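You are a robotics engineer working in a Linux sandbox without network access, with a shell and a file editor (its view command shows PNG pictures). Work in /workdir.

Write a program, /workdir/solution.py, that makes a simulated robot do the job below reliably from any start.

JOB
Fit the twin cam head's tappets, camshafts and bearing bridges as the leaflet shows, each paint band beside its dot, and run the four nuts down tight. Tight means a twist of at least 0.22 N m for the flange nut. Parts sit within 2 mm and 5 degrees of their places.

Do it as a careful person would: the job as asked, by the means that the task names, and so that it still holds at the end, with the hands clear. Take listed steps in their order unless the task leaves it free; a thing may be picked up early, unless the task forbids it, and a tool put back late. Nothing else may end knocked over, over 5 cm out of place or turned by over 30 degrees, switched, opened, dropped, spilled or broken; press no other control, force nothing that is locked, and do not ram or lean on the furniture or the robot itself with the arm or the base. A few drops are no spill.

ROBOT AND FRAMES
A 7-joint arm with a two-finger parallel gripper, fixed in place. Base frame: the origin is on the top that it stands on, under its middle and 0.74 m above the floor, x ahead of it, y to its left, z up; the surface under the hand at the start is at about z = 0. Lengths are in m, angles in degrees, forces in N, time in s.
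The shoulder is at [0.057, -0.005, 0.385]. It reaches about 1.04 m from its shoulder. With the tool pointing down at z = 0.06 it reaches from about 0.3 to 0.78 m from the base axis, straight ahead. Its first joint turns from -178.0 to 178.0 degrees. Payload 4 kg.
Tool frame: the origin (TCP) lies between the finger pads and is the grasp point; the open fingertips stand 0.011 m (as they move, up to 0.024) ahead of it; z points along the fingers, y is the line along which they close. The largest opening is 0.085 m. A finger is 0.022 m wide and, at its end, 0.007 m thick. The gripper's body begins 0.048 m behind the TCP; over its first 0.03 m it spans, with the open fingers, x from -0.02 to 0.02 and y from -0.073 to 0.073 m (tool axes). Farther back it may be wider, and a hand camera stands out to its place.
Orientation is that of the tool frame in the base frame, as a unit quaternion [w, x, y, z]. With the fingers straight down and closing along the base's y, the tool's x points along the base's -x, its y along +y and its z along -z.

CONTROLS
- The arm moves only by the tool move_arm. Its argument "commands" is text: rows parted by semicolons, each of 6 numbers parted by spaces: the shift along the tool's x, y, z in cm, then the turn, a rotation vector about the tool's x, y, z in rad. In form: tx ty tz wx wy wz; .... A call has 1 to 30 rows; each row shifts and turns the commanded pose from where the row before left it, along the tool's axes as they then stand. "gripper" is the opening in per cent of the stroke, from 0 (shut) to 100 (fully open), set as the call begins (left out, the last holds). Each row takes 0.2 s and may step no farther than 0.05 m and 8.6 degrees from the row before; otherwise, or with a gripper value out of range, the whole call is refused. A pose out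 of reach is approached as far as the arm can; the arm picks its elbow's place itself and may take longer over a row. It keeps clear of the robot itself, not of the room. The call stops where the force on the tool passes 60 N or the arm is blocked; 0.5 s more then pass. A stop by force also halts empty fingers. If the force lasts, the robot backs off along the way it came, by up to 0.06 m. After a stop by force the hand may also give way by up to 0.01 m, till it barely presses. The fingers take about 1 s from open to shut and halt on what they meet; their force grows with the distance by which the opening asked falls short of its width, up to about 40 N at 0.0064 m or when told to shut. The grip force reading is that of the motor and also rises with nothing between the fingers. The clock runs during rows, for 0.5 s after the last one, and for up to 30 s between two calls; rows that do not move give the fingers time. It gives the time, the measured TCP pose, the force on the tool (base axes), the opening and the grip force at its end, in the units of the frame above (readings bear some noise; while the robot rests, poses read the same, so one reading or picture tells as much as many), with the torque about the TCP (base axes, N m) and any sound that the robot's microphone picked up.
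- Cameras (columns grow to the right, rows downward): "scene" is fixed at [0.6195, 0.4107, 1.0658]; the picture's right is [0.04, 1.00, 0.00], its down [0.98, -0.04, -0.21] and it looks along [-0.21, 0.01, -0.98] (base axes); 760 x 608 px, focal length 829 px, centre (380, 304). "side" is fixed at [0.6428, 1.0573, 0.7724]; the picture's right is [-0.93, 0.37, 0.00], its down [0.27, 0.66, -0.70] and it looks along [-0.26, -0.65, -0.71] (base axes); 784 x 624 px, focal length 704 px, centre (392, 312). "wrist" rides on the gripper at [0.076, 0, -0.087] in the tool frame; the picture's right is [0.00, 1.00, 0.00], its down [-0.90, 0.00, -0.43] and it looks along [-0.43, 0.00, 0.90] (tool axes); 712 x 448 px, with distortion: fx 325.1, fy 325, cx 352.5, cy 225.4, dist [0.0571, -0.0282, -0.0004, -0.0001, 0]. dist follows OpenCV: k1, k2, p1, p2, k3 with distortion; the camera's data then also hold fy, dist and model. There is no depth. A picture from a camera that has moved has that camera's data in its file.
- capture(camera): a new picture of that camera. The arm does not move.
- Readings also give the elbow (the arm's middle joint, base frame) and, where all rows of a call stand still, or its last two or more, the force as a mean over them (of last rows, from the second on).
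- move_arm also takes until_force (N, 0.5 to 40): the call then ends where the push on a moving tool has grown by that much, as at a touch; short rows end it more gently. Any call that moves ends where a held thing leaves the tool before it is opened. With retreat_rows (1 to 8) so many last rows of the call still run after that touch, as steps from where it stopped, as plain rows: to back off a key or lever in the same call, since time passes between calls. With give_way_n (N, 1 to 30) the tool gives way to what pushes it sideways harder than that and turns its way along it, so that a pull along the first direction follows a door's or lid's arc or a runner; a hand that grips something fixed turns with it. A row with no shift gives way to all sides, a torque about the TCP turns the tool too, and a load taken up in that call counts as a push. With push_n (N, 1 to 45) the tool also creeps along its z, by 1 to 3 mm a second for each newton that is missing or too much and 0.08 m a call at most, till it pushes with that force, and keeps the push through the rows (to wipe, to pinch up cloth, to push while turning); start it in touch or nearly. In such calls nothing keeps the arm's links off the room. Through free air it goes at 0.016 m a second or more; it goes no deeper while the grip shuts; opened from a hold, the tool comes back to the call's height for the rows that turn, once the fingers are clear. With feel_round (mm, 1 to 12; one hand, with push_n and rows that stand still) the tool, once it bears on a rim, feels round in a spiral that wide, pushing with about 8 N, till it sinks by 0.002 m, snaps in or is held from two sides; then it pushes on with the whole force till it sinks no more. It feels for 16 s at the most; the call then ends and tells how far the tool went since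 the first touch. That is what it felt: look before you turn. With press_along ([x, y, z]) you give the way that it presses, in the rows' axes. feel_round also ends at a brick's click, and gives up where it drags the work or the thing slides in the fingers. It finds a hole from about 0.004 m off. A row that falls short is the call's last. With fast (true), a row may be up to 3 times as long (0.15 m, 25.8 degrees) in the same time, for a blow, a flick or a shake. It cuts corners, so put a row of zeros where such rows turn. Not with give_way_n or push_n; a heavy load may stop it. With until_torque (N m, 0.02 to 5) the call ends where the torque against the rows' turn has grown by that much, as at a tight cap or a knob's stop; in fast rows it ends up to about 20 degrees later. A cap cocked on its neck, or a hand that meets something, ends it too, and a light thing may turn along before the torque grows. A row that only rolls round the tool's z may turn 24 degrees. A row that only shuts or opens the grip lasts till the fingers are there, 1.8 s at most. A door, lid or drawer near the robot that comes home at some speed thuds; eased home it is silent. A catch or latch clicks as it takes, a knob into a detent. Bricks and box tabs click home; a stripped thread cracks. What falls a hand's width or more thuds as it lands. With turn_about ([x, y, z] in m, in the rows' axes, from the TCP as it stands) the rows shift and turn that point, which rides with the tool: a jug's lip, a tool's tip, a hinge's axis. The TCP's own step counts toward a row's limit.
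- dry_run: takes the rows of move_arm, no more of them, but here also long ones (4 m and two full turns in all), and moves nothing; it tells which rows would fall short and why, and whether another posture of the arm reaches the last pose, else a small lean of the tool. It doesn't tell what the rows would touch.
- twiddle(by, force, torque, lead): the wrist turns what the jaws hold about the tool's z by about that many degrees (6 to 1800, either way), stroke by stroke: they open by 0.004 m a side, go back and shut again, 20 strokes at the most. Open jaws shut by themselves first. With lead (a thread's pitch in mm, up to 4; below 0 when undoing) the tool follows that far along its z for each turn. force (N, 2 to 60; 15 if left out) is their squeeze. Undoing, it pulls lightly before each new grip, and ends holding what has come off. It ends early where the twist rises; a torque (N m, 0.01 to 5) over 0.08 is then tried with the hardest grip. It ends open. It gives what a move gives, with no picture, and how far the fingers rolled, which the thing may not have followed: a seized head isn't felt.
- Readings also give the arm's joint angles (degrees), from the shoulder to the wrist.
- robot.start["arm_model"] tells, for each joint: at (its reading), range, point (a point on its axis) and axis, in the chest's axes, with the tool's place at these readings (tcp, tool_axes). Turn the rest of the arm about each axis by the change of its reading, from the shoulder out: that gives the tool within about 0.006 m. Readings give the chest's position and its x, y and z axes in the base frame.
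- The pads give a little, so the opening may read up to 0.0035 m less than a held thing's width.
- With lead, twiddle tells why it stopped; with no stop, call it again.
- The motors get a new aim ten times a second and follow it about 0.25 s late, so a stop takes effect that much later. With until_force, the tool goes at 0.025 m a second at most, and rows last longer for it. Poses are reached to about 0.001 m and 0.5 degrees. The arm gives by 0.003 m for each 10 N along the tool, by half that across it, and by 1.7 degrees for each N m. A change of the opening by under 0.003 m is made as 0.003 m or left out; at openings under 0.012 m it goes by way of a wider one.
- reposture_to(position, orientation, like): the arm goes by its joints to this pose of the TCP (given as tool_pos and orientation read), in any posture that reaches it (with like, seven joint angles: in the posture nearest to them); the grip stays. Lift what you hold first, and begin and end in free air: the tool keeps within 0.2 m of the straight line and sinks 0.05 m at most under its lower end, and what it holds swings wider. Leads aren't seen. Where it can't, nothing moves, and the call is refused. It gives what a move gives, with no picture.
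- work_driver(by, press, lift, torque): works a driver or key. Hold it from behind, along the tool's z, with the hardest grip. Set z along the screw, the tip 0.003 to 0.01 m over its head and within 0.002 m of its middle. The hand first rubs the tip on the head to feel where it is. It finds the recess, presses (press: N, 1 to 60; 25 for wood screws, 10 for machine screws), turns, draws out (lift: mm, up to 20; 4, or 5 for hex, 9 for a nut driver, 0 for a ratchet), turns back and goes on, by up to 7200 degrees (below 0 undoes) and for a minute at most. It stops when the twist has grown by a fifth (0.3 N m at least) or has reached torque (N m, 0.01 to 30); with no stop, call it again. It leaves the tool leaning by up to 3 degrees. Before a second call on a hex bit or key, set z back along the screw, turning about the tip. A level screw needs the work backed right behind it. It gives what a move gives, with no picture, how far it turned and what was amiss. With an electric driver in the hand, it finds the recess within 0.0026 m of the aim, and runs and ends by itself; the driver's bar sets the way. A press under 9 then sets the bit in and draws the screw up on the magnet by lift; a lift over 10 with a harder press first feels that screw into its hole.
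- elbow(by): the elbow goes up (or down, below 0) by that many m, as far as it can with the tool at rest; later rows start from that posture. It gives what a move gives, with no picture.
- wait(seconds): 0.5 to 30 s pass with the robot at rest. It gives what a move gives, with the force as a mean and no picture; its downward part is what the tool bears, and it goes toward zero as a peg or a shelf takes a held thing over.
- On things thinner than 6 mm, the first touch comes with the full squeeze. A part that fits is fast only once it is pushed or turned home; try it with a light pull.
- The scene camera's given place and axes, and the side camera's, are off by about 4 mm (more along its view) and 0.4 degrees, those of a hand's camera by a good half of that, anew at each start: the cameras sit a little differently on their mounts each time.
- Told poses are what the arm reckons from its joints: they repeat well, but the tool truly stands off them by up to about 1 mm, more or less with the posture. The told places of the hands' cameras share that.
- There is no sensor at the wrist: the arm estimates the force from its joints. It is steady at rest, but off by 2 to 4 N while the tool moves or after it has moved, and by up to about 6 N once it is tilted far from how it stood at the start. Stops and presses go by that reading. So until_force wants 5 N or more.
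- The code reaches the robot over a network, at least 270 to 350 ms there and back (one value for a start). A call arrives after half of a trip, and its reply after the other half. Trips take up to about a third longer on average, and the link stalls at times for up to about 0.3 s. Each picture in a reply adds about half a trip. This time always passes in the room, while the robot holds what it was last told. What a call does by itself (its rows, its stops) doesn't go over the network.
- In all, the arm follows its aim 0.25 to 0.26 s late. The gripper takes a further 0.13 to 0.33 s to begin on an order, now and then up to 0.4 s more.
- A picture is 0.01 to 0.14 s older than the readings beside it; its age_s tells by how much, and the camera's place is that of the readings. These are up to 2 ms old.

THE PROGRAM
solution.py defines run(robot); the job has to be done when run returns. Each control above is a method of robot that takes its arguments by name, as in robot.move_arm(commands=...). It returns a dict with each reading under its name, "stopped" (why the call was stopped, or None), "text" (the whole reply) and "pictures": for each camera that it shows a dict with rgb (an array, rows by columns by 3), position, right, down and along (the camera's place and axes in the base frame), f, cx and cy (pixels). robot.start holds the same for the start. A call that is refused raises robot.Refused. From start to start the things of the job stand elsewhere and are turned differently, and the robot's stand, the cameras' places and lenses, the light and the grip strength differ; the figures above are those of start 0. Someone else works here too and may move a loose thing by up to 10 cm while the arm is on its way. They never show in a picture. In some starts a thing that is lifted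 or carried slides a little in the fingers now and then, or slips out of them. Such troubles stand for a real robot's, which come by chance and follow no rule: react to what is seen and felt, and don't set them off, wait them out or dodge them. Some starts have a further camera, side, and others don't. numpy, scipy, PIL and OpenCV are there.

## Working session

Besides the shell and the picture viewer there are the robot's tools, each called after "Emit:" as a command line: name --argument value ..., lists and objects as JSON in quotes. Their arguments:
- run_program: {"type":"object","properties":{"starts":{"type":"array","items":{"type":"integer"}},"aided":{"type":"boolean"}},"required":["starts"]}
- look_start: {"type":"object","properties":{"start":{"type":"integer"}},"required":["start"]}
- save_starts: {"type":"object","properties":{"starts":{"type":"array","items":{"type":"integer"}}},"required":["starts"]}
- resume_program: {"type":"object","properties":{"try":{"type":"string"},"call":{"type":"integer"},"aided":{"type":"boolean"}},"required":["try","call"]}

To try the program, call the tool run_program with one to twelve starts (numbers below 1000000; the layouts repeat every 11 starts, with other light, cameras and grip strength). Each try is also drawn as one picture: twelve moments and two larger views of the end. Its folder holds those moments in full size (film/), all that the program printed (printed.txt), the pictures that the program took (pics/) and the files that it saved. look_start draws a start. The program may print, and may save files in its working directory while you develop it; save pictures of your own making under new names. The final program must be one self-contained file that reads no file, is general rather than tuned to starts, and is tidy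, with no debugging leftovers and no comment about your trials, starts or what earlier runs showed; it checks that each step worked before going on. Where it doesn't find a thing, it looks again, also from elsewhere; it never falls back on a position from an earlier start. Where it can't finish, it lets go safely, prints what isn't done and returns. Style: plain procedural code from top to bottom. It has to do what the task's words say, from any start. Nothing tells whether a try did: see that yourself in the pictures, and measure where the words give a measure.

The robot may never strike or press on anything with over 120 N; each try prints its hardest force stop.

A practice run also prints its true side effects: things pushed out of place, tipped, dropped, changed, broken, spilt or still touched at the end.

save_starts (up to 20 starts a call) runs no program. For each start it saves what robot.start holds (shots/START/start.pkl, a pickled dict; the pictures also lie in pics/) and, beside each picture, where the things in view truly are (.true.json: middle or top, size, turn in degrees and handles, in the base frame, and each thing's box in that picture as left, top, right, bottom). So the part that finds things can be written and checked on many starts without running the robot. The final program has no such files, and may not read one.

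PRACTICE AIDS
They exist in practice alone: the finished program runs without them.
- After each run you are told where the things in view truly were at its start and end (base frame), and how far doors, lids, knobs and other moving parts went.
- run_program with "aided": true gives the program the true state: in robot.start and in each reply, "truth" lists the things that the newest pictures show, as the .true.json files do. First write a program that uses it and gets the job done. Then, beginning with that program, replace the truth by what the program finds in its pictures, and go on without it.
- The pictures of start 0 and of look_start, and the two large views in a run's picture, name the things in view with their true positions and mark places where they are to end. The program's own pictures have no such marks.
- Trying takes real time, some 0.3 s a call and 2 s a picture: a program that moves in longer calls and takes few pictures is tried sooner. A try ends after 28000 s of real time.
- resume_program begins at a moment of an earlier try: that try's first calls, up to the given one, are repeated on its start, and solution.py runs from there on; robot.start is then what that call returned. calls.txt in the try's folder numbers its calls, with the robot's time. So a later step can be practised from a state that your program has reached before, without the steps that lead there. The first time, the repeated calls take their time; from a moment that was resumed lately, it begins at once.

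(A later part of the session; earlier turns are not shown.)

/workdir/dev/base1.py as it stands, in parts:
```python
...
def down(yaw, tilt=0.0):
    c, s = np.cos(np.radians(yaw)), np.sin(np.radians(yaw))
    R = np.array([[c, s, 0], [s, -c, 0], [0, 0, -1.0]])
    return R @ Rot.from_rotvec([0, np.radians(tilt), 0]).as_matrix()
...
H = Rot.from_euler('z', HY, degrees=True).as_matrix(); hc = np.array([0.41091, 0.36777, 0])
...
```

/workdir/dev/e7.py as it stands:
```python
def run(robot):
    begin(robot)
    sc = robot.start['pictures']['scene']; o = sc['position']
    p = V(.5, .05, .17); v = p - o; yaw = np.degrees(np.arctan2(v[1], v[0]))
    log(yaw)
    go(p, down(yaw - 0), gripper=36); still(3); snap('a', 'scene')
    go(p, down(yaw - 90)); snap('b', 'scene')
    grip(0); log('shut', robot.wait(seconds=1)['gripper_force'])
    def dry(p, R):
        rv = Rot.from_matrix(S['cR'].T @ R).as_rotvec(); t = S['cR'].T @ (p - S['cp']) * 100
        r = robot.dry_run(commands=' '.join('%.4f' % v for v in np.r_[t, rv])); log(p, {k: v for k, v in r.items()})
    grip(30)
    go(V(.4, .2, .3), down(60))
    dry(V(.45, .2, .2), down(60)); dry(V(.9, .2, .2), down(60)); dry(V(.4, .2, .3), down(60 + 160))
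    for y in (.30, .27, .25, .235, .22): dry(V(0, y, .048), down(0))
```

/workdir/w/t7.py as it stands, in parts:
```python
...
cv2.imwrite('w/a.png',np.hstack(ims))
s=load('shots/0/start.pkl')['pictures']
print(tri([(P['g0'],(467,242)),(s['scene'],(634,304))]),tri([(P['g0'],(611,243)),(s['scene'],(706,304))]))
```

```bash
cd /workdir; R=$(ls -d runs/011*); cat $R/log.txt | tr -s ' ' | sed 's/ p\[[^]]*\]//; s/ e\[[^]]*\]//; s/ a\[[^]]*\]//; s/ F\[[^]]*\]//; s/T\[[^,]*,[^,]*, /T/' | tr '\n' '~' | sed 's/~ nut/ nut/g' | tr '~' '\n'; ls -l --time-style=full-iso runs/00[6-9]*/{solution.py,film.png} $R/{solution.py,film.png} | cut -c40-
```

```text
start 282.9 T0.09] gap 12.7 gf 40  nut -169.0 head 10.0 tool -18.6
t2 284.5 T0.1] gap 12.7 gf 40  nut -170.0 head 10.0 tool -20.4
t2 286.1 T0.16] gap 12.7 gf 40  nut -172.0 head 10.0 tool -22.3
t2 287.7 T0.23] gap 12.7 gf 40  nut -174.0 head 10.0 tool -24.4
t2 289.4 T0.15] gap 12.7 gf 40  nut -176.0 head 10.0 tool -26.3
t2 291.0 T0.26] gap 12.7 gf 40  nut -178.0 head 10.0 tool -28.1
t2 292.6 T0.27] gap 13.3 gf 40  nut -179.0 head 10.0 tool -29.9
t2 294.2 T0.37] gap 13.3 gf 39  nut 179.0 head 10.0 tool -32.0
t2 295.8 T0.37] gap 13.3 gf 40  nut 178.0 head 10.0 tool -33.9
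t2 297.4 T0.43] gap 13.3 gf 40  nut 177.0 head 10.0 tool -36.1
t2 299.0 T0.42] gap 13.7 gf 40  nut 176.0 head 10.0 tool -38.0
t2 300.6 T0.37] gap 13.7 gf 39  nut 176.0 head 10.0 tool -39.9
t2 302.2 T0.38] gap 14.0 gf 40  nut 176.0 head 10.0 tool -41.9
grip 304.2 T0.11] gap 19.6 gf 0  nut 175.0 head 10.0 tool -42.6
t-8 305.8 T0.03] gap 19.6 gf 0 
grip 307.5 T0.13] gap 12.7 gf 40  nut 175.0 head 10.0 tool -35.0
t14 309.3 T0.34] gap 14.4 gf 40  nut 175.0 head 10.0 tool -48.4
grip 311.3 T0.04] gap 20.0 gf 0  nut 175.0 head 10.0 tool -48.8
t-14 313.1 T0.01] gap 20.0 gf 0 
grip 314.5 T0.03] gap 12.7 gf 40  nut 175.0 head 10.0 tool -35.2
t20 316.3 T0.13] gap 14.8 gf 40  nut 175.0 head 10.0 tool -54.9
grip 318.3 T-0.03] gap 20.4 gf 0  nut 175.0 head 10.0 tool -55.0
t-20 320.3 T0.0] gap 20.4 gf 0 
grip 322.1 T0.05] gap 12.7 gf 40  nut 175.0 head 10.0 tool -35.3
t20 323.9 T0.25] gap 14.8 gf 40  nut 174.0 head 10.0 tool -54.9
grip 325.9 T0.06] gap 20.4 gf 0  nut 174.0 head 10.0 tool -55.0
t-19 328.0 T0.06] gap 20.4 gf 0 
grip 329.7 T0.13] gap 12.7 gf 40  nut 174.0 head 10.0 tool -36.0
t-2 331.3 T-0.2] gap 13.3 gf 40  nut 175.0 head 10.0 tool -34.4
t-2 332.9 T-0.2] gap 13.3 gf 40  nut 175.0 head 10.0 tool -32.8
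t-2 334.4 T-0.17] gap 13.3 gf 40  nut 177.0 head 10.0 tool -30.5
t-2 336.1 T-0.11] gap 13.3 gf 40  nut 178.0 head 10.0 tool -28.7
t-2 337.6 T-0.18] gap 13.3 gf 40  nut -179.0 head 10.0 tool -26.6
t-2 339.2 T-0.09] gap 13.3 gf 40  nut -177.0 head 10.0 tool -24.5
t-2 341.0 T-0.11] gap 13.3 gf 40  nut -175.0 head 10.0 tool -22.5
t-2 342.6 T-0.12] gap 13.3 gf 40  nut -172.0 head 10.0 tool -20.3
1-01 00:00:00.000000000 +0000 runs/006_start0/film.png
2-25 13:27:53.685793158 +0000 runs/006_start0/solution.py
1-01 00:00:00.000000000 +0000 runs/007_start0/film.png
2-25 13:31:22.863338947 +0000 runs/007_start0/solution.py
1-01 00:00:00.000000000 +0000 runs/008_start0/film.png
2-25 13:41:38.875832156 +0000 runs/008_start0/solution.py
1-01 00:00:00.000000000 +0000 runs/009_start0/film.png
2-25 13:47:31.644343082 +0000 runs/009_start0/solution.py
1-01 00:00:00.000000000 +0000 runs/011_start0/film.png
2-25 13:57:34.474029802 +0000 runs/011_start0/solution.py
```

```bash
mkdir -p /workdir/src && cd /workdir && df -h . | tail -1 && cat > src/p1.py <<'EOF'
"""Fit the twin cam head's tappets, camshafts, bearing bridges and nuts.

Lengths are in metres and angles in radians. A pose is a pair (position, 3 x 3 axes).
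"""
from types import SimpleNamespace

import cv2
import numpy as np
from scipy.ndimage import gaussian_filter1d
from scipy.spatial.transform import Rotation

DEG = np.pi / 180
UP = np.array([0.0, 0.0, 1.0])
EYE = np.eye(3)

# The arm and the hand.
SHOULDER = np.array([0.06, 0.0, 0.385])
WRIST_TO_TCP = 0.3095
WRIST_REACH = (0.255, 0.722)
CAMERA = np.array([0.076, 0.0, -0.087])
STROKE = 0.0852
TRAVEL = 0.17

# The head, in its own frame: the blue dot lies towards +y and the sprockets go towards +x.
FACE = 0.062
BORES = (-0.075, -0.0342, 0.0342, 0.075)
CAM_LINE = 0.028
SADDLE = 0.086
PEDESTAL = 0.1025
STUD_LINE = 0.0473
STUD_TOP = 0.115
TAPPET_TOP = 0.070
BRIDGE_TOP = 0.104
NUT_HEIGHT = 0.008
LEAD_IN = 0.003
PITCH = 0.00125
TIGHT = 0.22

# The parts. The origin is the middle of the top face, or of a camshaft's paint band, and x runs
# along a part, so that the jaws close along y. rest: the origin's height on a tray; bite: how far
# the fingertips reach below the origin; play: what the jaws open beyond the width.
PARTS = {
    'inlet tappet': SimpleNamespace(shape='tappet', width=0.028, rest=0.029, bite=0.0075, play=0.009),
    'exhaust tappet': SimpleNamespace(shape='tappet', width=0.024, rest=0.029, bite=0.0075, play=0.009),
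    'inlet camshaft': SimpleNamespace(shape='camshaft', width=0.020, rest=0.032, bite=0.007, play=0.008),
    'exhaust camshaft': SimpleNamespace(shape='camshaft', width=0.020, rest=0.032, bite=0.007, play=0.008),
    'bridge': SimpleNamespace(shape='bridge', width=0.016, rest=0.023, bite=0.009, play=0.006),
    'nut': SimpleNamespace(shape='nut', width=0.013, rest=0.019, bite=0.0048, play=0.008),
}

arm = SimpleNamespace()
world = SimpleNamespace()


# ---------------------------------------------------------------- geometry

def vec(*values):
    return np.array(values, float)


def norm(v):
    return np.linalg.norm(v, axis=-1)


def unit(v):
    return v / np.maximum(norm(v), 1e-12)[..., None]


def wrap(angle, period=2 * np.pi):
    return (angle + period / 2) % period - period / 2


def turned(rotation_vector):
    return Rotation.from_rotvec(rotation_vector).as_matrix()


def turn_of(axes):
    return Rotation.from_matrix(axes).as_rotvec()


def spin(yaw):
    return turned(UP * yaw)


def heading(direction):
    return np.arctan2(direction[1], direction[0])


def compose(a, b):
    return a[0] + a[1] @ b[0], a[1] @ b[1]


def inverse(pose):
    return -pose[1].T @ pose[0], pose[1].T


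def raised(pose, by):
    return pose[0] + UP * by, pose[1]


def at_height(pose, z):
    return raised(pose, z - pose[0][2])


def attitude(yaw, lean=(0.0, 0.0)):
    """Tool axes with the camera's side towards yaw and the fingers down, swung towards lean."""
    return turned([lean[1], -lean[0], 0.0]) @ spin(yaw) @ np.diag([1.0, -1.0, -1.0])


def yaw_and_lean(axes):
    lean = unit(axes[:2, 2]) * np.arccos(np.clip(-axes[2, 2], -1, 1))
    return heading(turned([-lean[1], lean[0], 0.0]) @ axes[:, 0]), lean


def wrist_of(pose):
    return pose[0] - WRIST_TO_TCP * pose[1][:, 2] - SHOULDER


def in_reach(pose):
    return WRIST_REACH[0] < norm(wrist_of(pose)) < WRIST_REACH[1]


def roll_of(pose):
    """The tool's yaw counted from the arm's own plane, which is about the last joint's angle."""
    return wrap(yaw_and_lean(pose[1])[0] - heading(wrist_of(pose)))


def tip_length(gap):
    """How far the fingertips stand ahead of the TCP at this opening."""
    return np.sqrt(0.0571 ** 2 - (gap / 2 - 0.0049) ** 2) - 0.0331


def box(pose, x, y, z):
    """A box with these ranges in the frame of pose, as its own pose and its half sizes."""
    low, high = np.array([x, y, z], float).T
    return compose(pose, ((low + high) / 2, EYE)), np.abs(high - low) / 2


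def finger_boxes(tool, gap):
    tip, inner = tip_length(gap), gap / 2
    boxes = []
    for side in (-1, 1):
        for half, y, z in ((0.011, (inner, inner + 0.007), (tip - 0.038, tip)),
                           (0.009, (inner + 0.006, inner + 0.0135), (tip - 0.04, tip - 0.006)),
                           (0.014, (inner + 0.002, inner + 0.018), (tip - 0.05, tip - 0.036)),
                           (0.018, (inner + 0.004, inner + 0.033), (tip - 0.062, tip - 0.043)),
                           (0.019, (inner / 2, inner / 2 + 0.052), (-0.06, tip - 0.06))):
            boxes.append(box(tool, (-half, half), side * vec(*y), z))
    return boxes


def hand_boxes(tool, gap):
    return finger_boxes(tool, gap) + [
        box(tool, (-0.02, 0.02), (-0.072, 0.072), (-0.1, -0.05)),
        box(tool, (-0.056, 0.1), (-0.02, 0.02), (-0.17, -0.082)),
        box(tool, (-0.038, 0.038), (-0.038, 0.038), (-0.3, -0.096))]


def part_boxes(kind, pose):
    shape, half = PARTS[kind].shape, PARTS[kind].width / 2
    if shape == 'tappet':
        return [box(compose(pose, (0 * UP, spin(a * DEG))), (-0.87 * half, 0.87 * half),
                    (-0.5 * half, 0.5 * half), (-0.024, 0)) for a in (0, 60, 120)]
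    if shape == 'nut':
        return [box(pose, (-0.008, 0.008), (-0.008, 0.008), (-NUT_HEIGHT, 0))]
    if shape == 'bridge':
        return [box(pose, (-0.056, 0.056), (-half, half), (-0.018, 0))]
    lobes = [box(pose, (x - 0.006, x + 0.006), np.sign(x) * vec(-0.015, 0.022), (-0.015, 0.015)) for x in BORES]
    return lobes + [box(pose, (-0.112, 0.121), (-half, half), (-half, half)),
                    box(pose, (0.121, 0.128), (-0.023, 0.023), (-0.012, 0.012)),
                    box(pose, (0.121, 0.128), (-0.012, 0.012), (-0.0235, 0.0235))]


def on_head(x, y, z, yaw=0.0):
    return compose(world.head, (vec(x, y, z), spin(yaw)))


def deck_boxes():
    """What stands on the head's face: pedestals, studs and the parts fitted so far."""
    boxes = []
    for x in (-PEDESTAL, PEDESTAL):
        boxes.append(box(world.head, (x - 0.008, x + 0.008), (-0.056, 0.056), (FACE, SADDLE)))
        boxes += [box(on_head(x, y, 0), (-0.004, 0.004), (-0.004, 0.004), (SADDLE, STUD_TOP))
                  for y in (-STUD_LINE, STUD_LINE)]
    for kind, place in world.fitted:
        boxes += part_boxes(kind, on_head(*place))
    return boxes


def head_boxes():
    return deck_boxes() + [box(world.head, (-0.12, 0.12), (-0.065, 0.065), (0, FACE))]


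def top_points(boxes):
    """Points that cover the tops of the boxes, with a second layer a little further down."""
    points = []
    for (centre, axes), half in boxes:
        xs, ys = (np.linspace(-h, h, 2 + int(h / 0.003)) for h in half[:2])
        grid = np.stack(np.meshgrid(xs, ys, [half[2], max(half[2] - 0.012, 0)]), -1)
        points.append(centre + grid.reshape(-1, 3) @ axes.T)
    return np.vstack(points)


def clearance(tool, gap, points):
    """The least distance between the hand and the points."""
    points = points[norm(points - tool[0]) < 0.17]
    if not len(points):
        return 0.1
    return min(norm(np.maximum(np.abs((points - centre) @ axes) - half, 0)).min()
               for (centre, axes), half in hand_boxes(tool, gap))


# ---------------------------------------------------------------- moving

def take_reading(reply):
    w, x, y, z = reply['orientation']
    arm.pose = vec(*reply['tool_pos']), Rotation.from_quat([x, y, z, w]).as_matrix()
    arm.gap = reply['finger_gap']
    arm.force = vec(*reply['wrist_force'])
    arm.twist = reply['torque'][2]
    arm.last_joint = reply['joint angles'][6] * DEG
    return reply


def reset_aim():
    """Rows start from the commanded pose, which is not told: begin estimating it anew."""
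    arm.aim = arm.pose
    arm.doubt = np.diag([0.0015] * 3 + [0.3 * DEG] * 3) ** 2


def refine_aim():
    """One Kalman step of the commanded pose from a reading taken in free air."""
    miss = np.r_[arm.pose[0] - arm.aim[0], turn_of(arm.pose[1] @ arm.aim[1].T)]
    if norm(miss[:3]) > 0.006 or norm(miss[3:]) > 2 * DEG:
        reset_aim()
        return
    noise = np.diag([0.00045] * 3 + [0.2 * DEG] * 3) ** 2
    gain = arm.doubt @ np.linalg.inv(arm.doubt + noise)
    step = gain @ miss
    arm.aim = arm.aim[0] + step[:3], turned(step[3:]) @ arm.aim[1]
    arm.doubt = arm.doubt - gain @ arm.doubt + noise * 0.01


def path_through(goals, step, turn):
    """Poses from the commanded pose through the goals; the wrist turns the way its joint allows."""
    here = arm.aim
    roll = arm.last_joint + wrap(roll_of(here) - arm.last_joint)
    poses = []
    for goal in goals:
        (yaw, lean), (new_yaw, new_lean) = yaw_and_lean(here[1]), yaw_and_lean(goal[1])
        new_roll = roll + wrap(roll_of(goal) - roll)
        if abs(new_roll) > 190 * DEG and abs(new_roll - roll) > 20 * DEG:
            new_roll = wrap(new_roll)
        sweep = new_roll - roll + wrap(heading(wrist_of(goal)) - heading(wrist_of(here)))
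        count = int(max(norm(goal[0] - here[0]) / step, (abs(sweep) + norm(new_lean - lean)) / turn)) + 1
        shares = list(np.arange(1, count + 1) / count)
        if norm(goal[0] - here[0]) / count > 0.012 and step < 0.05:
            shares.insert(-1, 1 - 0.2 / count)
        poses += [(here[0] + s * (goal[0] - here[0]), attitude(yaw + s * sweep, lean + s * (new_lean - lean)))
                  for s in shares]
        here, roll = goal, new_roll
    return poses


def rows_of(poses):
    rows = []
    for a, b in zip([arm.aim] + poses, poses):
        shift, axes = compose(inverse(a), b)
        rows.append(' '.join('%.6f' % v for v in np.r_[100 * shift, turn_of(axes)]))
    return '; '.join(rows)


def feasible(*goals):
    rows = rows_of(path_through(goals, 0.5, 70 * DEG))
    return 'would fall short' not in arm.robot.dry_run(commands=rows)['text']


def follow(poses, gap=None, touching=False, **options):
    """Run the rows through these poses. Returns why the arm stopped early, or None."""
    if gap is not None:
        options['gripper'] = float(np.clip(100 * gap / STROKE, 0, 100))
    for first in range(0, len(poses), 30):
        start, batch = arm.aim, poses[first:first + 30]
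        reply = take_reading(arm.robot.move_arm(commands=rows_of(batch), **options))
        options.pop('gripper', None)
        arm.aim = batch[-1]
        way = arm.aim[0] - start[0]
        drift = np.eye(6)
        drift[:3, 3:] = np.cross(way, EYE)
        arm.doubt = drift @ arm.doubt @ drift.T
        if 'until_force' in options and reply['stopped'] and 'as was asked' in reply['stopped']:
            line = unit(way)
            arm.aim = start[0] + line * ((arm.pose[0] - start[0]) @ line), arm.aim[1]
            arm.doubt[:3, :3] += np.outer(line, line) * 0.0015 ** 2 + EYE * 0.0003 ** 2
            return reply['stopped']
        if reply['stopped'] or 'out of reach' in reply['text']:
            reset_aim()
            return reply['stopped'] or 'out of reach'
        if 'push_n' in options:
            reset_aim()
        elif not touching:
            refine_aim()
    return None


def move(*goals, step=0.045, **options):
    return follow(path_through(goals, step, 8 * DEG), **options)


def lower_to(goal, force=7):
    """Go to the goal slowly, up to the first touch. Returns the height that is left."""
    move(goal, step=0.004, touching=True, until_force=force)
    return arm.pose[0][2] - goal[0][2]


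def set_jaws(gap):
    follow([arm.aim], gap=gap, touching=True)


def travel_height(pose):
    """The pose lifted clear of everything on the table and, if need be, drawn into reach."""
    p, axes = at_height(pose, max(pose[0][2], TRAVEL))
    inward = -unit(wrist_of((p, axes)) * [1, 1, 0])
    while norm(wrist_of((p, axes))) > WRIST_REACH[1] + 0.004:
        p = p + 0.002 * inward
    return p, axes


def travel(goal, **options):
    """Straight up, across above everything, and straight down to the goal."""
    above = travel_height(goal)
    goals = [travel_height(arm.aim)] if arm.aim[0][2] < TRAVEL - 0.005 else []
    goals += [above] if above[0][2] > goal[0][2] + 0.002 else []
    return move(*goals, goal, **options)
EOF
cat > src/p2.py <<'EOF'


# ---------------------------------------------------------------- seeing

def camera_of(picture, on_hand):
    u, _, v = np.linalg.svd(np.array([picture['right'], picture['down'], picture['along']], float).T)
    cam = SimpleNamespace(
        image=picture['rgb'].astype(np.float32), told=(vec(*picture['position']), u @ v),
        focus=vec(picture['f'], picture.get('fy', picture['f'])), centre=vec(picture['cx'], picture['cy']),
        dist=picture.get('dist', np.zeros(5)), on_hand=on_hand, tool=arm.pose)
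    if on_hand:
        cam.image *= world.balance
        cam.image = masked(cam, finger_boxes(arm.pose, arm.gap), 0.0015)
    return cam


def snapshot(name='wrist'):
    reply = take_reading(arm.robot.capture(camera=name))
    return camera_of(reply['pictures'][name], name == 'wrist')


def eye_of(cam):
    return compose(cam.told, world.mount) if cam.on_hand else cam.told


def project(cam, points):
    position, axes = eye_of(cam)
    local = (points - position) @ axes
    x, y = np.moveaxis(local[..., :2] / np.maximum(local[..., 2:], 0.005), -1, 0)
    k1, k2, p1, p2, k3 = cam.dist
    r = np.minimum(x * x + y * y, 2.0)
    gain = 1 + r * (k1 + r * (k2 + r * k3))
    bent = np.stack([x * gain + 2 * p1 * x * y + p2 * (r + 2 * x * x),
                     y * gain + 2 * p2 * x * y + p1 * (r + 2 * y * y)], -1)
    return np.clip(bent * cam.focus + cam.centre, -5000, 5000)


def masked(cam, boxes, margin=0.001):
    """The camera's image with NaN wherever it shows one of the boxes."""
    corners = np.stack(np.meshgrid(*[[-1, 1]] * 3), -1).reshape(-1, 3)
    mask = np.zeros(cam.image.shape[:2], np.uint8)
    for (centre, axes), half in boxes:
        outline = project(cam, centre + (corners * (half + margin)) @ axes.T)
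        cv2.fillConvexPoly(mask, cv2.convexHull(outline.round().astype(np.int32)), 1)
    return np.where(mask[..., None] > 0, np.float32('nan'), cam.image)


def without(cam, boxes):
    return SimpleNamespace(**{**vars(cam), 'image': masked(cam, boxes)})


def colours(cam, points):
    pixels = project(cam, points).astype(np.float32).reshape(-1, points.shape[-2], 2)
    values = cv2.remap(cam.image, pixels[..., 0], pixels[..., 1], cv2.INTER_LINEAR,
                       borderMode=cv2.BORDER_CONSTANT, borderValue=(np.nan,) * 3)
    return values.reshape(points.shape)


def tinge(rgb, name):
    """How blue, red, green or yellow the colours are, whatever their brightness."""
    r, g, b = np.moveaxis(rgb, -1, 0)
    lead = {'blue': b - r, 'red': r - np.maximum(g, b), 'green': g - np.maximum(r, 0.85 * b),
            'yellow': np.minimum(r, 1.15 * g) - b}[name]
    return lead / (r + g + b + 30)


def mean_colour(cam, points):
    values = colours(cam, points)
    values = values[np.isfinite(values[:, 0])]
    return np.median(values, 0) if len(values) > len(points) / 3 else np.full(3, np.nan)


def around(centre, radius, count=16):
    angles = np.arange(count) * 2 * np.pi / count
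    return centre + radius * np.c_[np.cos(angles), np.sin(angles), 0 * angles]


# An outline is an array of rows: a point, its normal, its tangent, and the colour step that is
# expected along the normal (zeros where any step will do).
ANY, LIGHTER = vec(0, 0, 0), vec(0.58, 0.58, 0.58)
LESS = {'blue': vec(0.75, 0.1, -0.65), 'red': vec(-0.7, 0.55, 0.45)}


def contour(points, normals, tangents, step=ANY):
    return np.stack(np.broadcast_arrays(points, normals, tangents, step), 1)


def circle(centre, radius, count, step=ANY):
    normals = around(0 * UP, 1.0, count)
    return contour(centre + radius * normals, normals, np.cross(UP, normals), step)


def segment(a, b, count):
    tangent = unit(b - a)
    return contour(np.linspace(a, b, count), np.cross(tangent, UP), tangent)


def band_colour(kind):
    return 'blue' if kind.startswith('inlet') else 'red'


def head_outline():
    pieces = [circle(vec(x, 0, FACE), 0.009, 24, LIGHTER) for x in (-0.0545, 0.0545)]
    for side, colour, bore in ((1, 'blue', 0.01425), (-1, 'red', 0.0122)):
        pieces.append(circle(vec(-0.012, side * 0.052, FACE), 0.0054, 24, LESS[colour]))
        pieces += [circle(vec(x, side * 0.052, FACE), 0.0044, 20, LIGHTER) for x in (-0.084, 0.084)]
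        pieces += [circle(vec(x, side * CAM_LINE, FACE), bore, 24, LIGHTER) for x in BORES]
    return np.vstack(pieces)


def camshaft_outline(kind, eye):
    """The shaft's flanks and the band's ends as they show from eye, in the shaft's frame."""
    along, paint = vec(1, 0, 0), LESS[band_colour(kind)]
    facing = unit(eye * [0, 1, 1])
    flank = np.cross(facing, along)
    bulge = 0.01 ** 2 / norm(eye[1:])
    pieces = []
    for side in (-1, 1):
        for a, b, step in ((-0.011, 0.011, ANY), (-0.026, -0.015, ANY), (0.015, 0.026, ANY), (-0.066, -0.043, ANY),
                           (0.043, 0.066, ANY), (-0.11, -0.084, ANY), (0.097, 0.109, ANY)):
            axis = np.outer(np.linspace(a, b, int((b - a) / 0.002)), along)
            pieces.append(contour(axis + side * 0.0101 * flank + bulge * facing, side * flank, along, step))
        angles = np.linspace(-0.9, 0.9, 14)[:, None]
        radial = np.cos(angles) * facing + np.sin(angles) * flank
        pieces.append(contour(side * 0.013 * along + 0.01 * radial, side * along, np.cross(along, radial), paint))
    return np.vstack(pieces)


def outline_of(kind, pose, cam):
    """The edges that the camera should see on a thing at this pose, in the base frame."""
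    shape = 'head' if kind == 'head' else PARTS[kind].shape
    if shape == 'head':
        rows = head_outline()
    elif shape == 'tappet':
        rows = circle(0 * UP, PARTS[kind].width / 2 - 0.0002, 48)
    elif shape == 'nut':
        corners = around(0 * UP, 0.0075, 6)
        rows = np.vstack([circle(0 * UP, 0.0042, 24)] + [
            segment(0.8 * a + 0.2 * b, 0.2 * a + 0.8 * b, 5) for a, b in zip(corners, np.roll(corners, -1, 0))])
    elif shape == 'bridge':
        rows = np.vstack([piece for side in (-1, 1) for piece in (
            circle(vec(side * STUD_LINE, 0, 0), 0.0042, 24),
            segment(side * vec(-0.05, -0.008, 0), side * vec(0.05, -0.008, 0), 30))])
    else:
        rows = camshaft_outline(kind, pose[1].T @ (eye_of(cam)[0] - pose[0]))
    rows[:, :3] = rows[:, :3] @ pose[1].T
    rows[:, 0] += pose[0]
    return rows


def find_edges(cam, rows, span):
    """Search along each normal for its edge.

    Returns the points whose search lay in view, how far off their edges are (in pixels, NaN where
    there is none), and by how many pixels a shift of the point along each axis would move the edge.
    """
    points, normals, tangents, steps = np.moveaxis(rows, 1, 0)
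    rays = points - eye_of(cam)[0]
    across = unit(np.cross(tangents, rays))
    slope = np.sum(across * normals, 1)
    lever = across * (np.sign(slope) * cam.focus[0] / norm(rays))[:, None]
    offsets = np.linspace(-span, span, 21)
    pixels = np.abs(slope) * cam.focus[0] / norm(rays)
    values = colours(cam, points[:, None] + normals[:, None] * offsets[:, None])
    seen = np.isfinite(values).all((1, 2)) & (np.abs(slope) > 0.3)
    if not seen.any():
        return points[seen], np.zeros(0), lever[seen]
    values, steps, pixels = values[seen], steps[seen], pixels[seen]
    spacing = pixels * span / 10
    change = gaussian_filter1d(values, max(0.7 / np.median(spacing), 0.7), axis=1, order=1, mode='nearest')
    strength = np.where(norm(steps)[:, None] > 0, np.sum(change * steps[:, None], 2), norm(change))
    best = np.argmax(strength * (1 - 0.4 * (offsets / span) ** 2), 1)
    index = np.clip(best, 1, 19)
    before, peak, after = (strength[np.arange(len(index)), index + k] for k in (-1, 0, 1))
    place = index - 10 + np.clip(0.5 * (before - after) / np.minimum(before - 2 * peak + after, -1e-6), -2, 2)
    found = (best > 1) & (best < 19) & (peak / spacing > 4)
    return points[seen], np.where(found, place * spacing, np.nan), lever[seen]


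def robust_solve(matrix, misses, limit, prior, offset):
    """Least squares with Tukey's weights; prior and offset hold the unknowns near their first guess."""
    matrix, misses = matrix[np.isfinite(misses)], misses[np.isfinite(misses)]
    step = np.zeros(len(prior))
    for width in limit * vec(3, 2, 1.4, 1, 1):
        weights = np.maximum(1 - ((misses - matrix @ step) / width) ** 2, 0) ** 2
        normal = matrix.T @ (matrix * weights[:, None]) + np.diag(prior ** -2.0)
        step = np.linalg.solve(normal, matrix.T @ (weights * misses) - offset / prior ** 2)
    return step, np.linalg.inv(normal)


def freedom(x=0.0, y=0.0, z=0.0, roll=0.0, pitch=0.0, yaw=0.0):
    return np.maximum(vec(x, y, z, roll, pitch, yaw), 1e-7)


FLAT = freedom(x=0.01, y=0.01, yaw=0.1)


def fit(kind, pose, cams, free=FLAT, spans=(0.004, 0.002, 0.0012), frame=None):
    """Pull a thing's outline onto the edges in the pictures, as far as free allows along frame's axes."""
    frame = pose[1] if frame is None else frame
    total = np.zeros(6)
    for span in spans:
        found = [find_edges(cam, outline_of(kind, pose, cam), span) for cam in cams]
        points, misses, levers = (np.concatenate(column) for column in zip(*found))
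        matrix = np.c_[levers @ frame, np.cross(points - pose[0], levers) @ frame]
        step, spread = robust_solve(matrix, misses, max(600 * span, 1.2), free, total)
        pose = pose[0] + frame @ step[:3], turned(frame @ step[3:]) @ pose[1]
        total += step
    agree = np.abs(np.nan_to_num(misses, nan=9) - matrix @ step) < 0.8
    return SimpleNamespace(kind=kind, pose=pose, count=int(agree.sum()), share=agree.sum() / max(len(agree), 1),
                           shift=total, spread=np.sqrt(np.diag(spread)))


def plan_view(cam, centre, half, cell):
    """The picture as it would look from straight above the level of centre, and each cell's place."""
    steps = np.arange(-half, half, cell)
    places = centre + np.stack(np.meshgrid(steps, steps, [0.0]), -1)[:, :, 0]
    return colours(cam, places), places


def peaks(score, least, apart, most):
    """Indices of the highest local maxima of a score map."""
    score = np.nan_to_num(score).astype(np.float32)
    size = 2 * int(apart) + 1
    rows, columns = np.nonzero((score >= cv2.dilate(score, np.ones((size, size), np.uint8))) & (score > least))
    order = np.argsort(-score[rows, columns])[:most]
    return list(zip(rows[order], columns[order]))


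def paint_spots(flat, places, colour, radius, least, most=10):
    """The middles of patches of this colour and size that stand out from what is around them."""
    cell = places[0, 1, 0] - places[0, 0, 0]
    amount = np.nan_to_num(tinge(flat, colour)).astype(np.float32)
    score = cv2.GaussianBlur(amount, None, 0.55 * radius / cell) - cv2.GaussianBlur(amount, None, 1.6 * radius / cell)
    return [places[index] for index in peaks(score, least, radius / cell, most)]


def round_spots(flat, places, radius, least, most):
    """The middles of circles of this radius, from the directions of the edges around them."""
    cell = places[0, 1, 0] - places[0, 0, 0]
    smooth = cv2.GaussianBlur(flat, None, 0.8)
    slope = (cv2.Sobel(smooth, -1, 1, 0) + 1j * cv2.Sobel(smooth, -1, 0, 1)) / 8
    field = np.nan_to_num((slope ** 2).sum(2) / ((np.abs(slope) ** 2).sum(2) + 3.0 ** 2))
    steps = np.arange(-int(radius / cell) - 3, int(radius / cell) + 4)
    grid = steps + 1j * steps[:, None]
    ring = np.exp(-0.5 * ((np.abs(grid) - radius / cell) / 0.7) ** 2)
    kernel = ring * np.exp(2j * np.angle(grid)) / ring.sum()
    score = sum(cv2.filter2D(side(field).astype(np.float32), -1, side(kernel)) for side in (np.real, np.imag))
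    return [places[index] for index in peaks(score, least, radius / cell / 2, most)]


def edge_match(kind, pose, cam, width=0.0009):
    """How well the picture's colour steps line up with the outline at this pose, from 0 to 1."""
    points, normals, tangents, _ = np.moveaxis(outline_of(kind, pose, cam), 1, 0)
    a, b, c, d = colours(cam, points + width * np.stack([normals, -normals, tangents, -tangents]))
    across, along = norm(a - b), norm(c - d)
    return np.nansum(np.maximum(across - along, 0) / (across + 15)) / len(points)


def head_in(cam, centre, half):
    """The head's pose from its two dots and its holes, or None."""
    flat, places = plan_view(cam, vec(*centre[:2], FACE), half, 0.001 if half < 0.35 else 0.002)
    best = None
    reds = paint_spots(flat, places, 'red', 0.0055, 0.03, 30)
    for blue in paint_spots(flat, places, 'blue', 0.0055, 0.03, 40):
        for red in reds:
            if abs(norm(blue - red) - 0.104) < 0.007:
                axes = spin(heading(blue - red) - np.pi / 2)
                found = fit('head', ((blue + red) / 2 - axes @ vec(-0.012, 0, FACE), axes), [cam],
                            freedom(x=0.01, y=0.01, z=0.004, yaw=0.1), (0.005, 0.003, 0.003))
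                if found.count > 60 and (best is None or found.count > best.count):
                    best = found
    return best and at_height(best.pose, 0)


def tray_in(cam, colour):
    """The middle of the tray of this colour, from a picture of the whole table, or None."""
    flat, places = plan_view(cam, vec(0.3, 0.15, 0.006), 0.8, 0.004)
    mask = (tinge(flat, colour) > (0.14 if colour == 'blue' else 0.07)) & (norm(places - SHOULDER * [1, 1, 0]) < 0.98)
    mask = cv2.morphologyEx(mask.astype(np.uint8), cv2.MORPH_CLOSE, np.ones((9, 9), np.uint8))
    best, middle = 0.012, None
    for patch in cv2.findContours(mask, cv2.RETR_EXTERNAL, cv2.CHAIN_APPROX_SIMPLE)[0]:
        (column, row), sides, _ = cv2.minAreaRect(patch)
        area = cv2.contourArea(patch) * 0.004 ** 2
        if area > best and max(sides) * 0.004 < 0.33 and min(sides) * 0.004 > 0.09:
            best, middle = area, places[0, 0] + 0.004 * vec(column, row, 0)
    return middle


def guesses_in(cam, kind, centre, half):
    """Rough poses at which the picture may show a part of this kind."""
    part = PARTS[kind]
    cell = np.clip(0.8 * norm(eye_of(cam)[0] - centre) / cam.focus[0], 0.0005, 0.001)
    flat, places = plan_view(cam, vec(*centre[:2], part.rest), half, cell)
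    if part.shape == 'tappet':
        return [(p, EYE) for p in round_spots(flat, places, part.width / 2, 0.35, 14)]
    if part.shape == 'bridge':
        holes = round_spots(flat, places, 0.0043, 0.35, 24)
        return [((a + b) / 2, spin(heading(a - b))) for k, a in enumerate(holes) for b in holes[:k]
                if abs(norm(a - b) - 2 * STUD_LINE) < 0.005]
    if part.shape == 'nut':
        spots = [p for p in round_spots(flat, places, 0.0043, 0.25, 24)
                 if tinge(mean_colour(cam, around(p, 0.0055)), 'yellow') > 0.03]
        yaws = np.arange(0, 60, 6) * DEG
    else:
        spots = paint_spots(flat, places, band_colour(kind), 0.012, 0.08, 4)
        yaws = np.arange(0, 180, 2) * DEG
    return [max(((p, spin(yaw)) for yaw in yaws), key=lambda pose: edge_match(kind, pose, cam)) for p in spots]


def looks_like(kind, pose, cam):
    """Whether the colours at this pose are those of the part."""
    shape = PARTS[kind].shape
    if shape == 'nut':
        return tinge(mean_colour(cam, around(pose[0], 0.0054)), 'yellow') > 0.03
    if shape == 'camshaft':
        band, bare = (mean_colour(cam, pose[0] + 0.009 * UP + np.outer(xs, pose[1][:, 0]))
                      for xs in (np.linspace(-0.01, 0.01, 9), vec(-24, -21, -18, 18, 21, 24) / 1000))
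        return tinge(band, band_colour(kind)) > 0.16 > tinge(bare, band_colour(kind))
    top = mean_colour(cam, around(pose[0], 0.005 if shape == 'bridge' else 0.008))
    grey = tinge(top, 'blue') < 0.17 and tinge(top, 'green') < 0.08 and tinge(top, 'yellow') < 0.1
    return grey and (kind == 'exhaust tappet' or top.mean() > 70)


def sprocket_first(pose, cam):
    """The camshaft's pose with x towards its black sprocket, or None if its ends are not in view."""
    disc = vec(0.122, 0, 0) + around(0 * UP, 0.018, 24)[:, [2, 0, 1]]
    poses = [compose(pose, (0 * UP, spin(yaw))) for yaw in (0, np.pi)]
    shades = [colours(cam, p + disc[disc[:, 2] > 0] @ axes.T).max(1) for p, axes in poses]
    if min(np.isfinite(shade).sum() for shade in shades) < 6:
        return None
    one, other = (np.nanmedian(shade) for shade in shades)
    return poses[int(other < one)] if min(one, other) < 0.75 * max(one, other) else None


def parts_in(cam, kind, centre, half):
    """The parts of this kind that lie within half of centre."""
    found = [fit(kind, pose, [cam], spans=(0.003, 0.002, 0.0015)) for pose in guesses_in(cam, kind, centre, half)]
    kept = []
    for thing in sorted(found, key=lambda thing: -thing.count):
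        least = 0.45 if PARTS[kind].shape == 'camshaft' else 0.62
        if (thing.share > least and thing.count > 28 and looks_like(kind, thing.pose, cam)
                and all(norm(thing.pose[0] - other.pose[0]) > 0.014 for other in kept)):
            kept.append(thing)
    return kept


def driver_in(cam, centre, half):
    """Boxes around the red handle of the nut driver, which stands tall among the parts."""
    flat, places = plan_view(cam, vec(*centre[:2], 0.1), half, 0.002)
    mask = (tinge(flat, 'red') > 0.2).astype(np.uint8)
    boxes = []
    for patch in cv2.findContours(mask, cv2.RETR_EXTERNAL, cv2.CHAIN_APPROX_SIMPLE)[0]:
        (column, row), sides, angle = cv2.minAreaRect(patch)
        if 0.045 < max(sides) * 0.002 < 0.12 and min(sides) * 0.002 > 0.008:
            pose = places[0, 0] + 0.002 * vec(column, row, 0), spin((angle + 90 * (sides[1] > sides[0])) * DEG)
            boxes += [box(pose, (-0.05, 0.05), (-0.011, 0.011), (-0.015, 0.01)),
                      box(pose, (-0.013, 0.013), (-0.013, 0.013), (-0.1, -0.065))]
    return boxes
EOF
cat > dev/lib.py <<'EOF'
import pickle, glob, json, time
for f in ('p1','p2'): exec(compile(open('/workdir/src/%s.py'%f).read(),f,'exec'))
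np.set_printoptions(precision=4, suppress=True, linewidth=200)
def load(f): return pickle.load(open(f,'rb'))
world.mount=(np.zeros(3),np.eye(3)); world.balance=np.ones(3,np.float32); world.fitted=[]
def truth_of(s):
    T={}
    for f in glob.glob(f'/workdir/shots/{s}/pics/*.true.json'):
        for t in json.load(open(f))['things']: T[(t['name'],tuple(t['centre']))]=t
    return list(T.values())
def draw(cam,things,name=None,sc=2):
    im=np.nan_to_num(cam.image,nan=128).clip(0,255).astype(np.uint8)[:,:,::-1]; im=cv2.resize(im,None,fx=sc,fy=sc,interpolation=cv2.INTER_CUBIC)
    for k,pose in things:
        for u,v in project(cam,outline_of(k,pose,cam)[:,0]): cv2.circle(im,(int(round((u+.5)*sc-.5)),int(round((v+.5)*sc-.5))),1,(0,255,255),-1)
    if name: cv2.imwrite(name,im)
    return im
EOF
cat > w/t8.py <<'EOF'
exec(open('/workdir/dev/lib.py').read())
for s in range(20):
    d=load(f'shots/{s}/start.pkl');take_reading(d);T=truth_of(s);h=[t for t in T if t['name']=='twin cam head'][0]
    bl=np.mean([t['centre'] for t in T if t['name']=='exhaust tappet'],0);gr=np.mean([t['centre'] for t in T if t['name']=='exhaust camshaft'],0)
    out=str(s)
    for n in ('scene','side'):
        if n not in d['pictures']:continue
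        t0=time.time();cam=camera_of(d['pictures'][n],False);H=head_in(cam,vec(.3,.2,0),.65)
        out+=' | '+n+(' head %s %.0f'%(((H[0]-h['centre'])[:2]*1000).round(),wrap(heading(H[1][:,0])-h['yaw']*DEG)/DEG) if H else ' NOHEAD')
        for c,ref in (('blue',bl),('green',gr)):
            m=tray_in(cam,c);out+=' %s %s'%(c,None if m is None else ((m-ref)[:2]*1000).round())
        out+=' %.1fs'%(time.time()-t0)
    print(out)
EOF
python3 w/t8.py
```

```text
/dev/vda        252G  1.7G   80G   3% /
0 | scene head [11.  1.] -1 blue [ 7. -2.] green [14.  3.] 0.4s | side head [2. 1.] -0 blue [ 3. -1.] green [8. 1.] 0.3s
1 | scene head [ 5. -5.] 1 blue [ 6. -7.] green [ 6. -5.] 0.3s | side head [ 5. -1.] 0 blue [ 3. -3.] green [ 8. -3.] 0.3s
2 | scene head [-1.  3.] -0 blue [-2.  0.] green [-2.  8.] 0.2s | side head [ -13. -458.] -38 blue [ 4. -1.] green [6. 2.] 0.3s
3 | scene head [5. 2.] 0 blue [ 17. 612.] green [6. 1.] 0.4s | side head [-2. -3.] -0 blue [-2. -3.] green [16.  5.] 0.4s
4 | scene head [-1.  1.] 0 blue [-2.  1.] green [-14.   3.] 0.2s | side head [1. 1.] -0 blue [ 3. -0.] green [3. 5.] 0.3s
5 | scene head [ 0. -7.] 0 blue [-42. -48.] green [ 5. -9.] 0.4s | side head [-2.  4.] 0 blue [-2.  4.] green [-0.  8.] 0.4s
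6 | scene head [-12.  -0.] -1 blue [-14.  -4.] green [-20.   5.] 0.4s | side head [-4. -5.] -0 blue [ 3. -9.] green [ 1. -5.] 0.3s
7 | scene head [-3.  3.] -0 blue [-666.   15.] green [-13.   8.] 0.3s | side head [ 8. -8.] -0 blue [ 6. -7.] green [ 3. -4.] 0.4s
8 | scene head [-2.  7.] 0 blue [-2.  7.] green [-0. 13.] 0.2s | side head [3. 4.] 1 blue [10.  1.] green [7. 4.] 0.5s
9 | scene head [0. 2.] -0 blue [-1.  4.] green [-2.  6.] 0.3s | side head [151. -72.] 65 blue [ -4. -11.] green [3. 0.] 0.4s
10 | scene head [1. 3.] -0 blue [6. 9.] green [18. 19.] 0.3s | side head [322.  20.] 70 blue [8. 1.] green [6. 5.] 0.3s
11 | scene head [ 4. -2.] -0 blue [-3.  3.] green [ 3. 35.] 0.3s | side head [0. 2.] -0 blue [-3.  5.] green [ 2. -1.] 0.3s
12 | scene head [ 2. -5.] -0 blue [-1. -4.] green [ 6. -2.] 0.4s | side head [ 0. -4.] 0 blue [ -4. -10.] green [-0. -6.] 0.3s
13 | scene head [-8.  1.] -0 blue [-14.  -7.] green [-27.  10.] 0.4s | side head [328. 110.] -147 blue [ 9. -2.] green [7. 1.] 0.3s
14 | scene head [-0.  3.] 0 blue [ 2. -0.] green [44. -1.] 0.4s | side head [-5. -2.] 0 blue [-6. -5.] green [-3. -3.] 0.3s
15 | scene head [-5. -5.] 0 blue [-4. -3.] green [-12.  -2.] 0.3s | side head [283.  54.] -21 blue [-3. -8.] green [-3.  1.] 0.2s
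16 | scene head [ -7. -12.] 0 blue [ -4. 627.] green [ -3. -14.] 0.3s | side head [  68. -284.] 5 blue [ -7. -14.] green [-1. -7.] 0.3s
17 | scene head [ 3. -8.] -0 blue [ 2. -8.] green [ 4. -6.] 0.3s | side head [5. 3.] -0 blue [ 3. -2.] green [8. 4.] 0.3s
18 | scene head [1. 1.] -0 blue [1. 2.] green [7. 7.] 0.3s | side head [341. -24.] -41 blue [ 0. -1.] green [2. 4.] 0.3s
19 | scene head [ 8. -4.] 1 blue [ 8. -5.] green [9. 3.] 0.3s | side head [-1. -2.] 0 blue [-1. -4.] green [1. 2.] 0.3s
```

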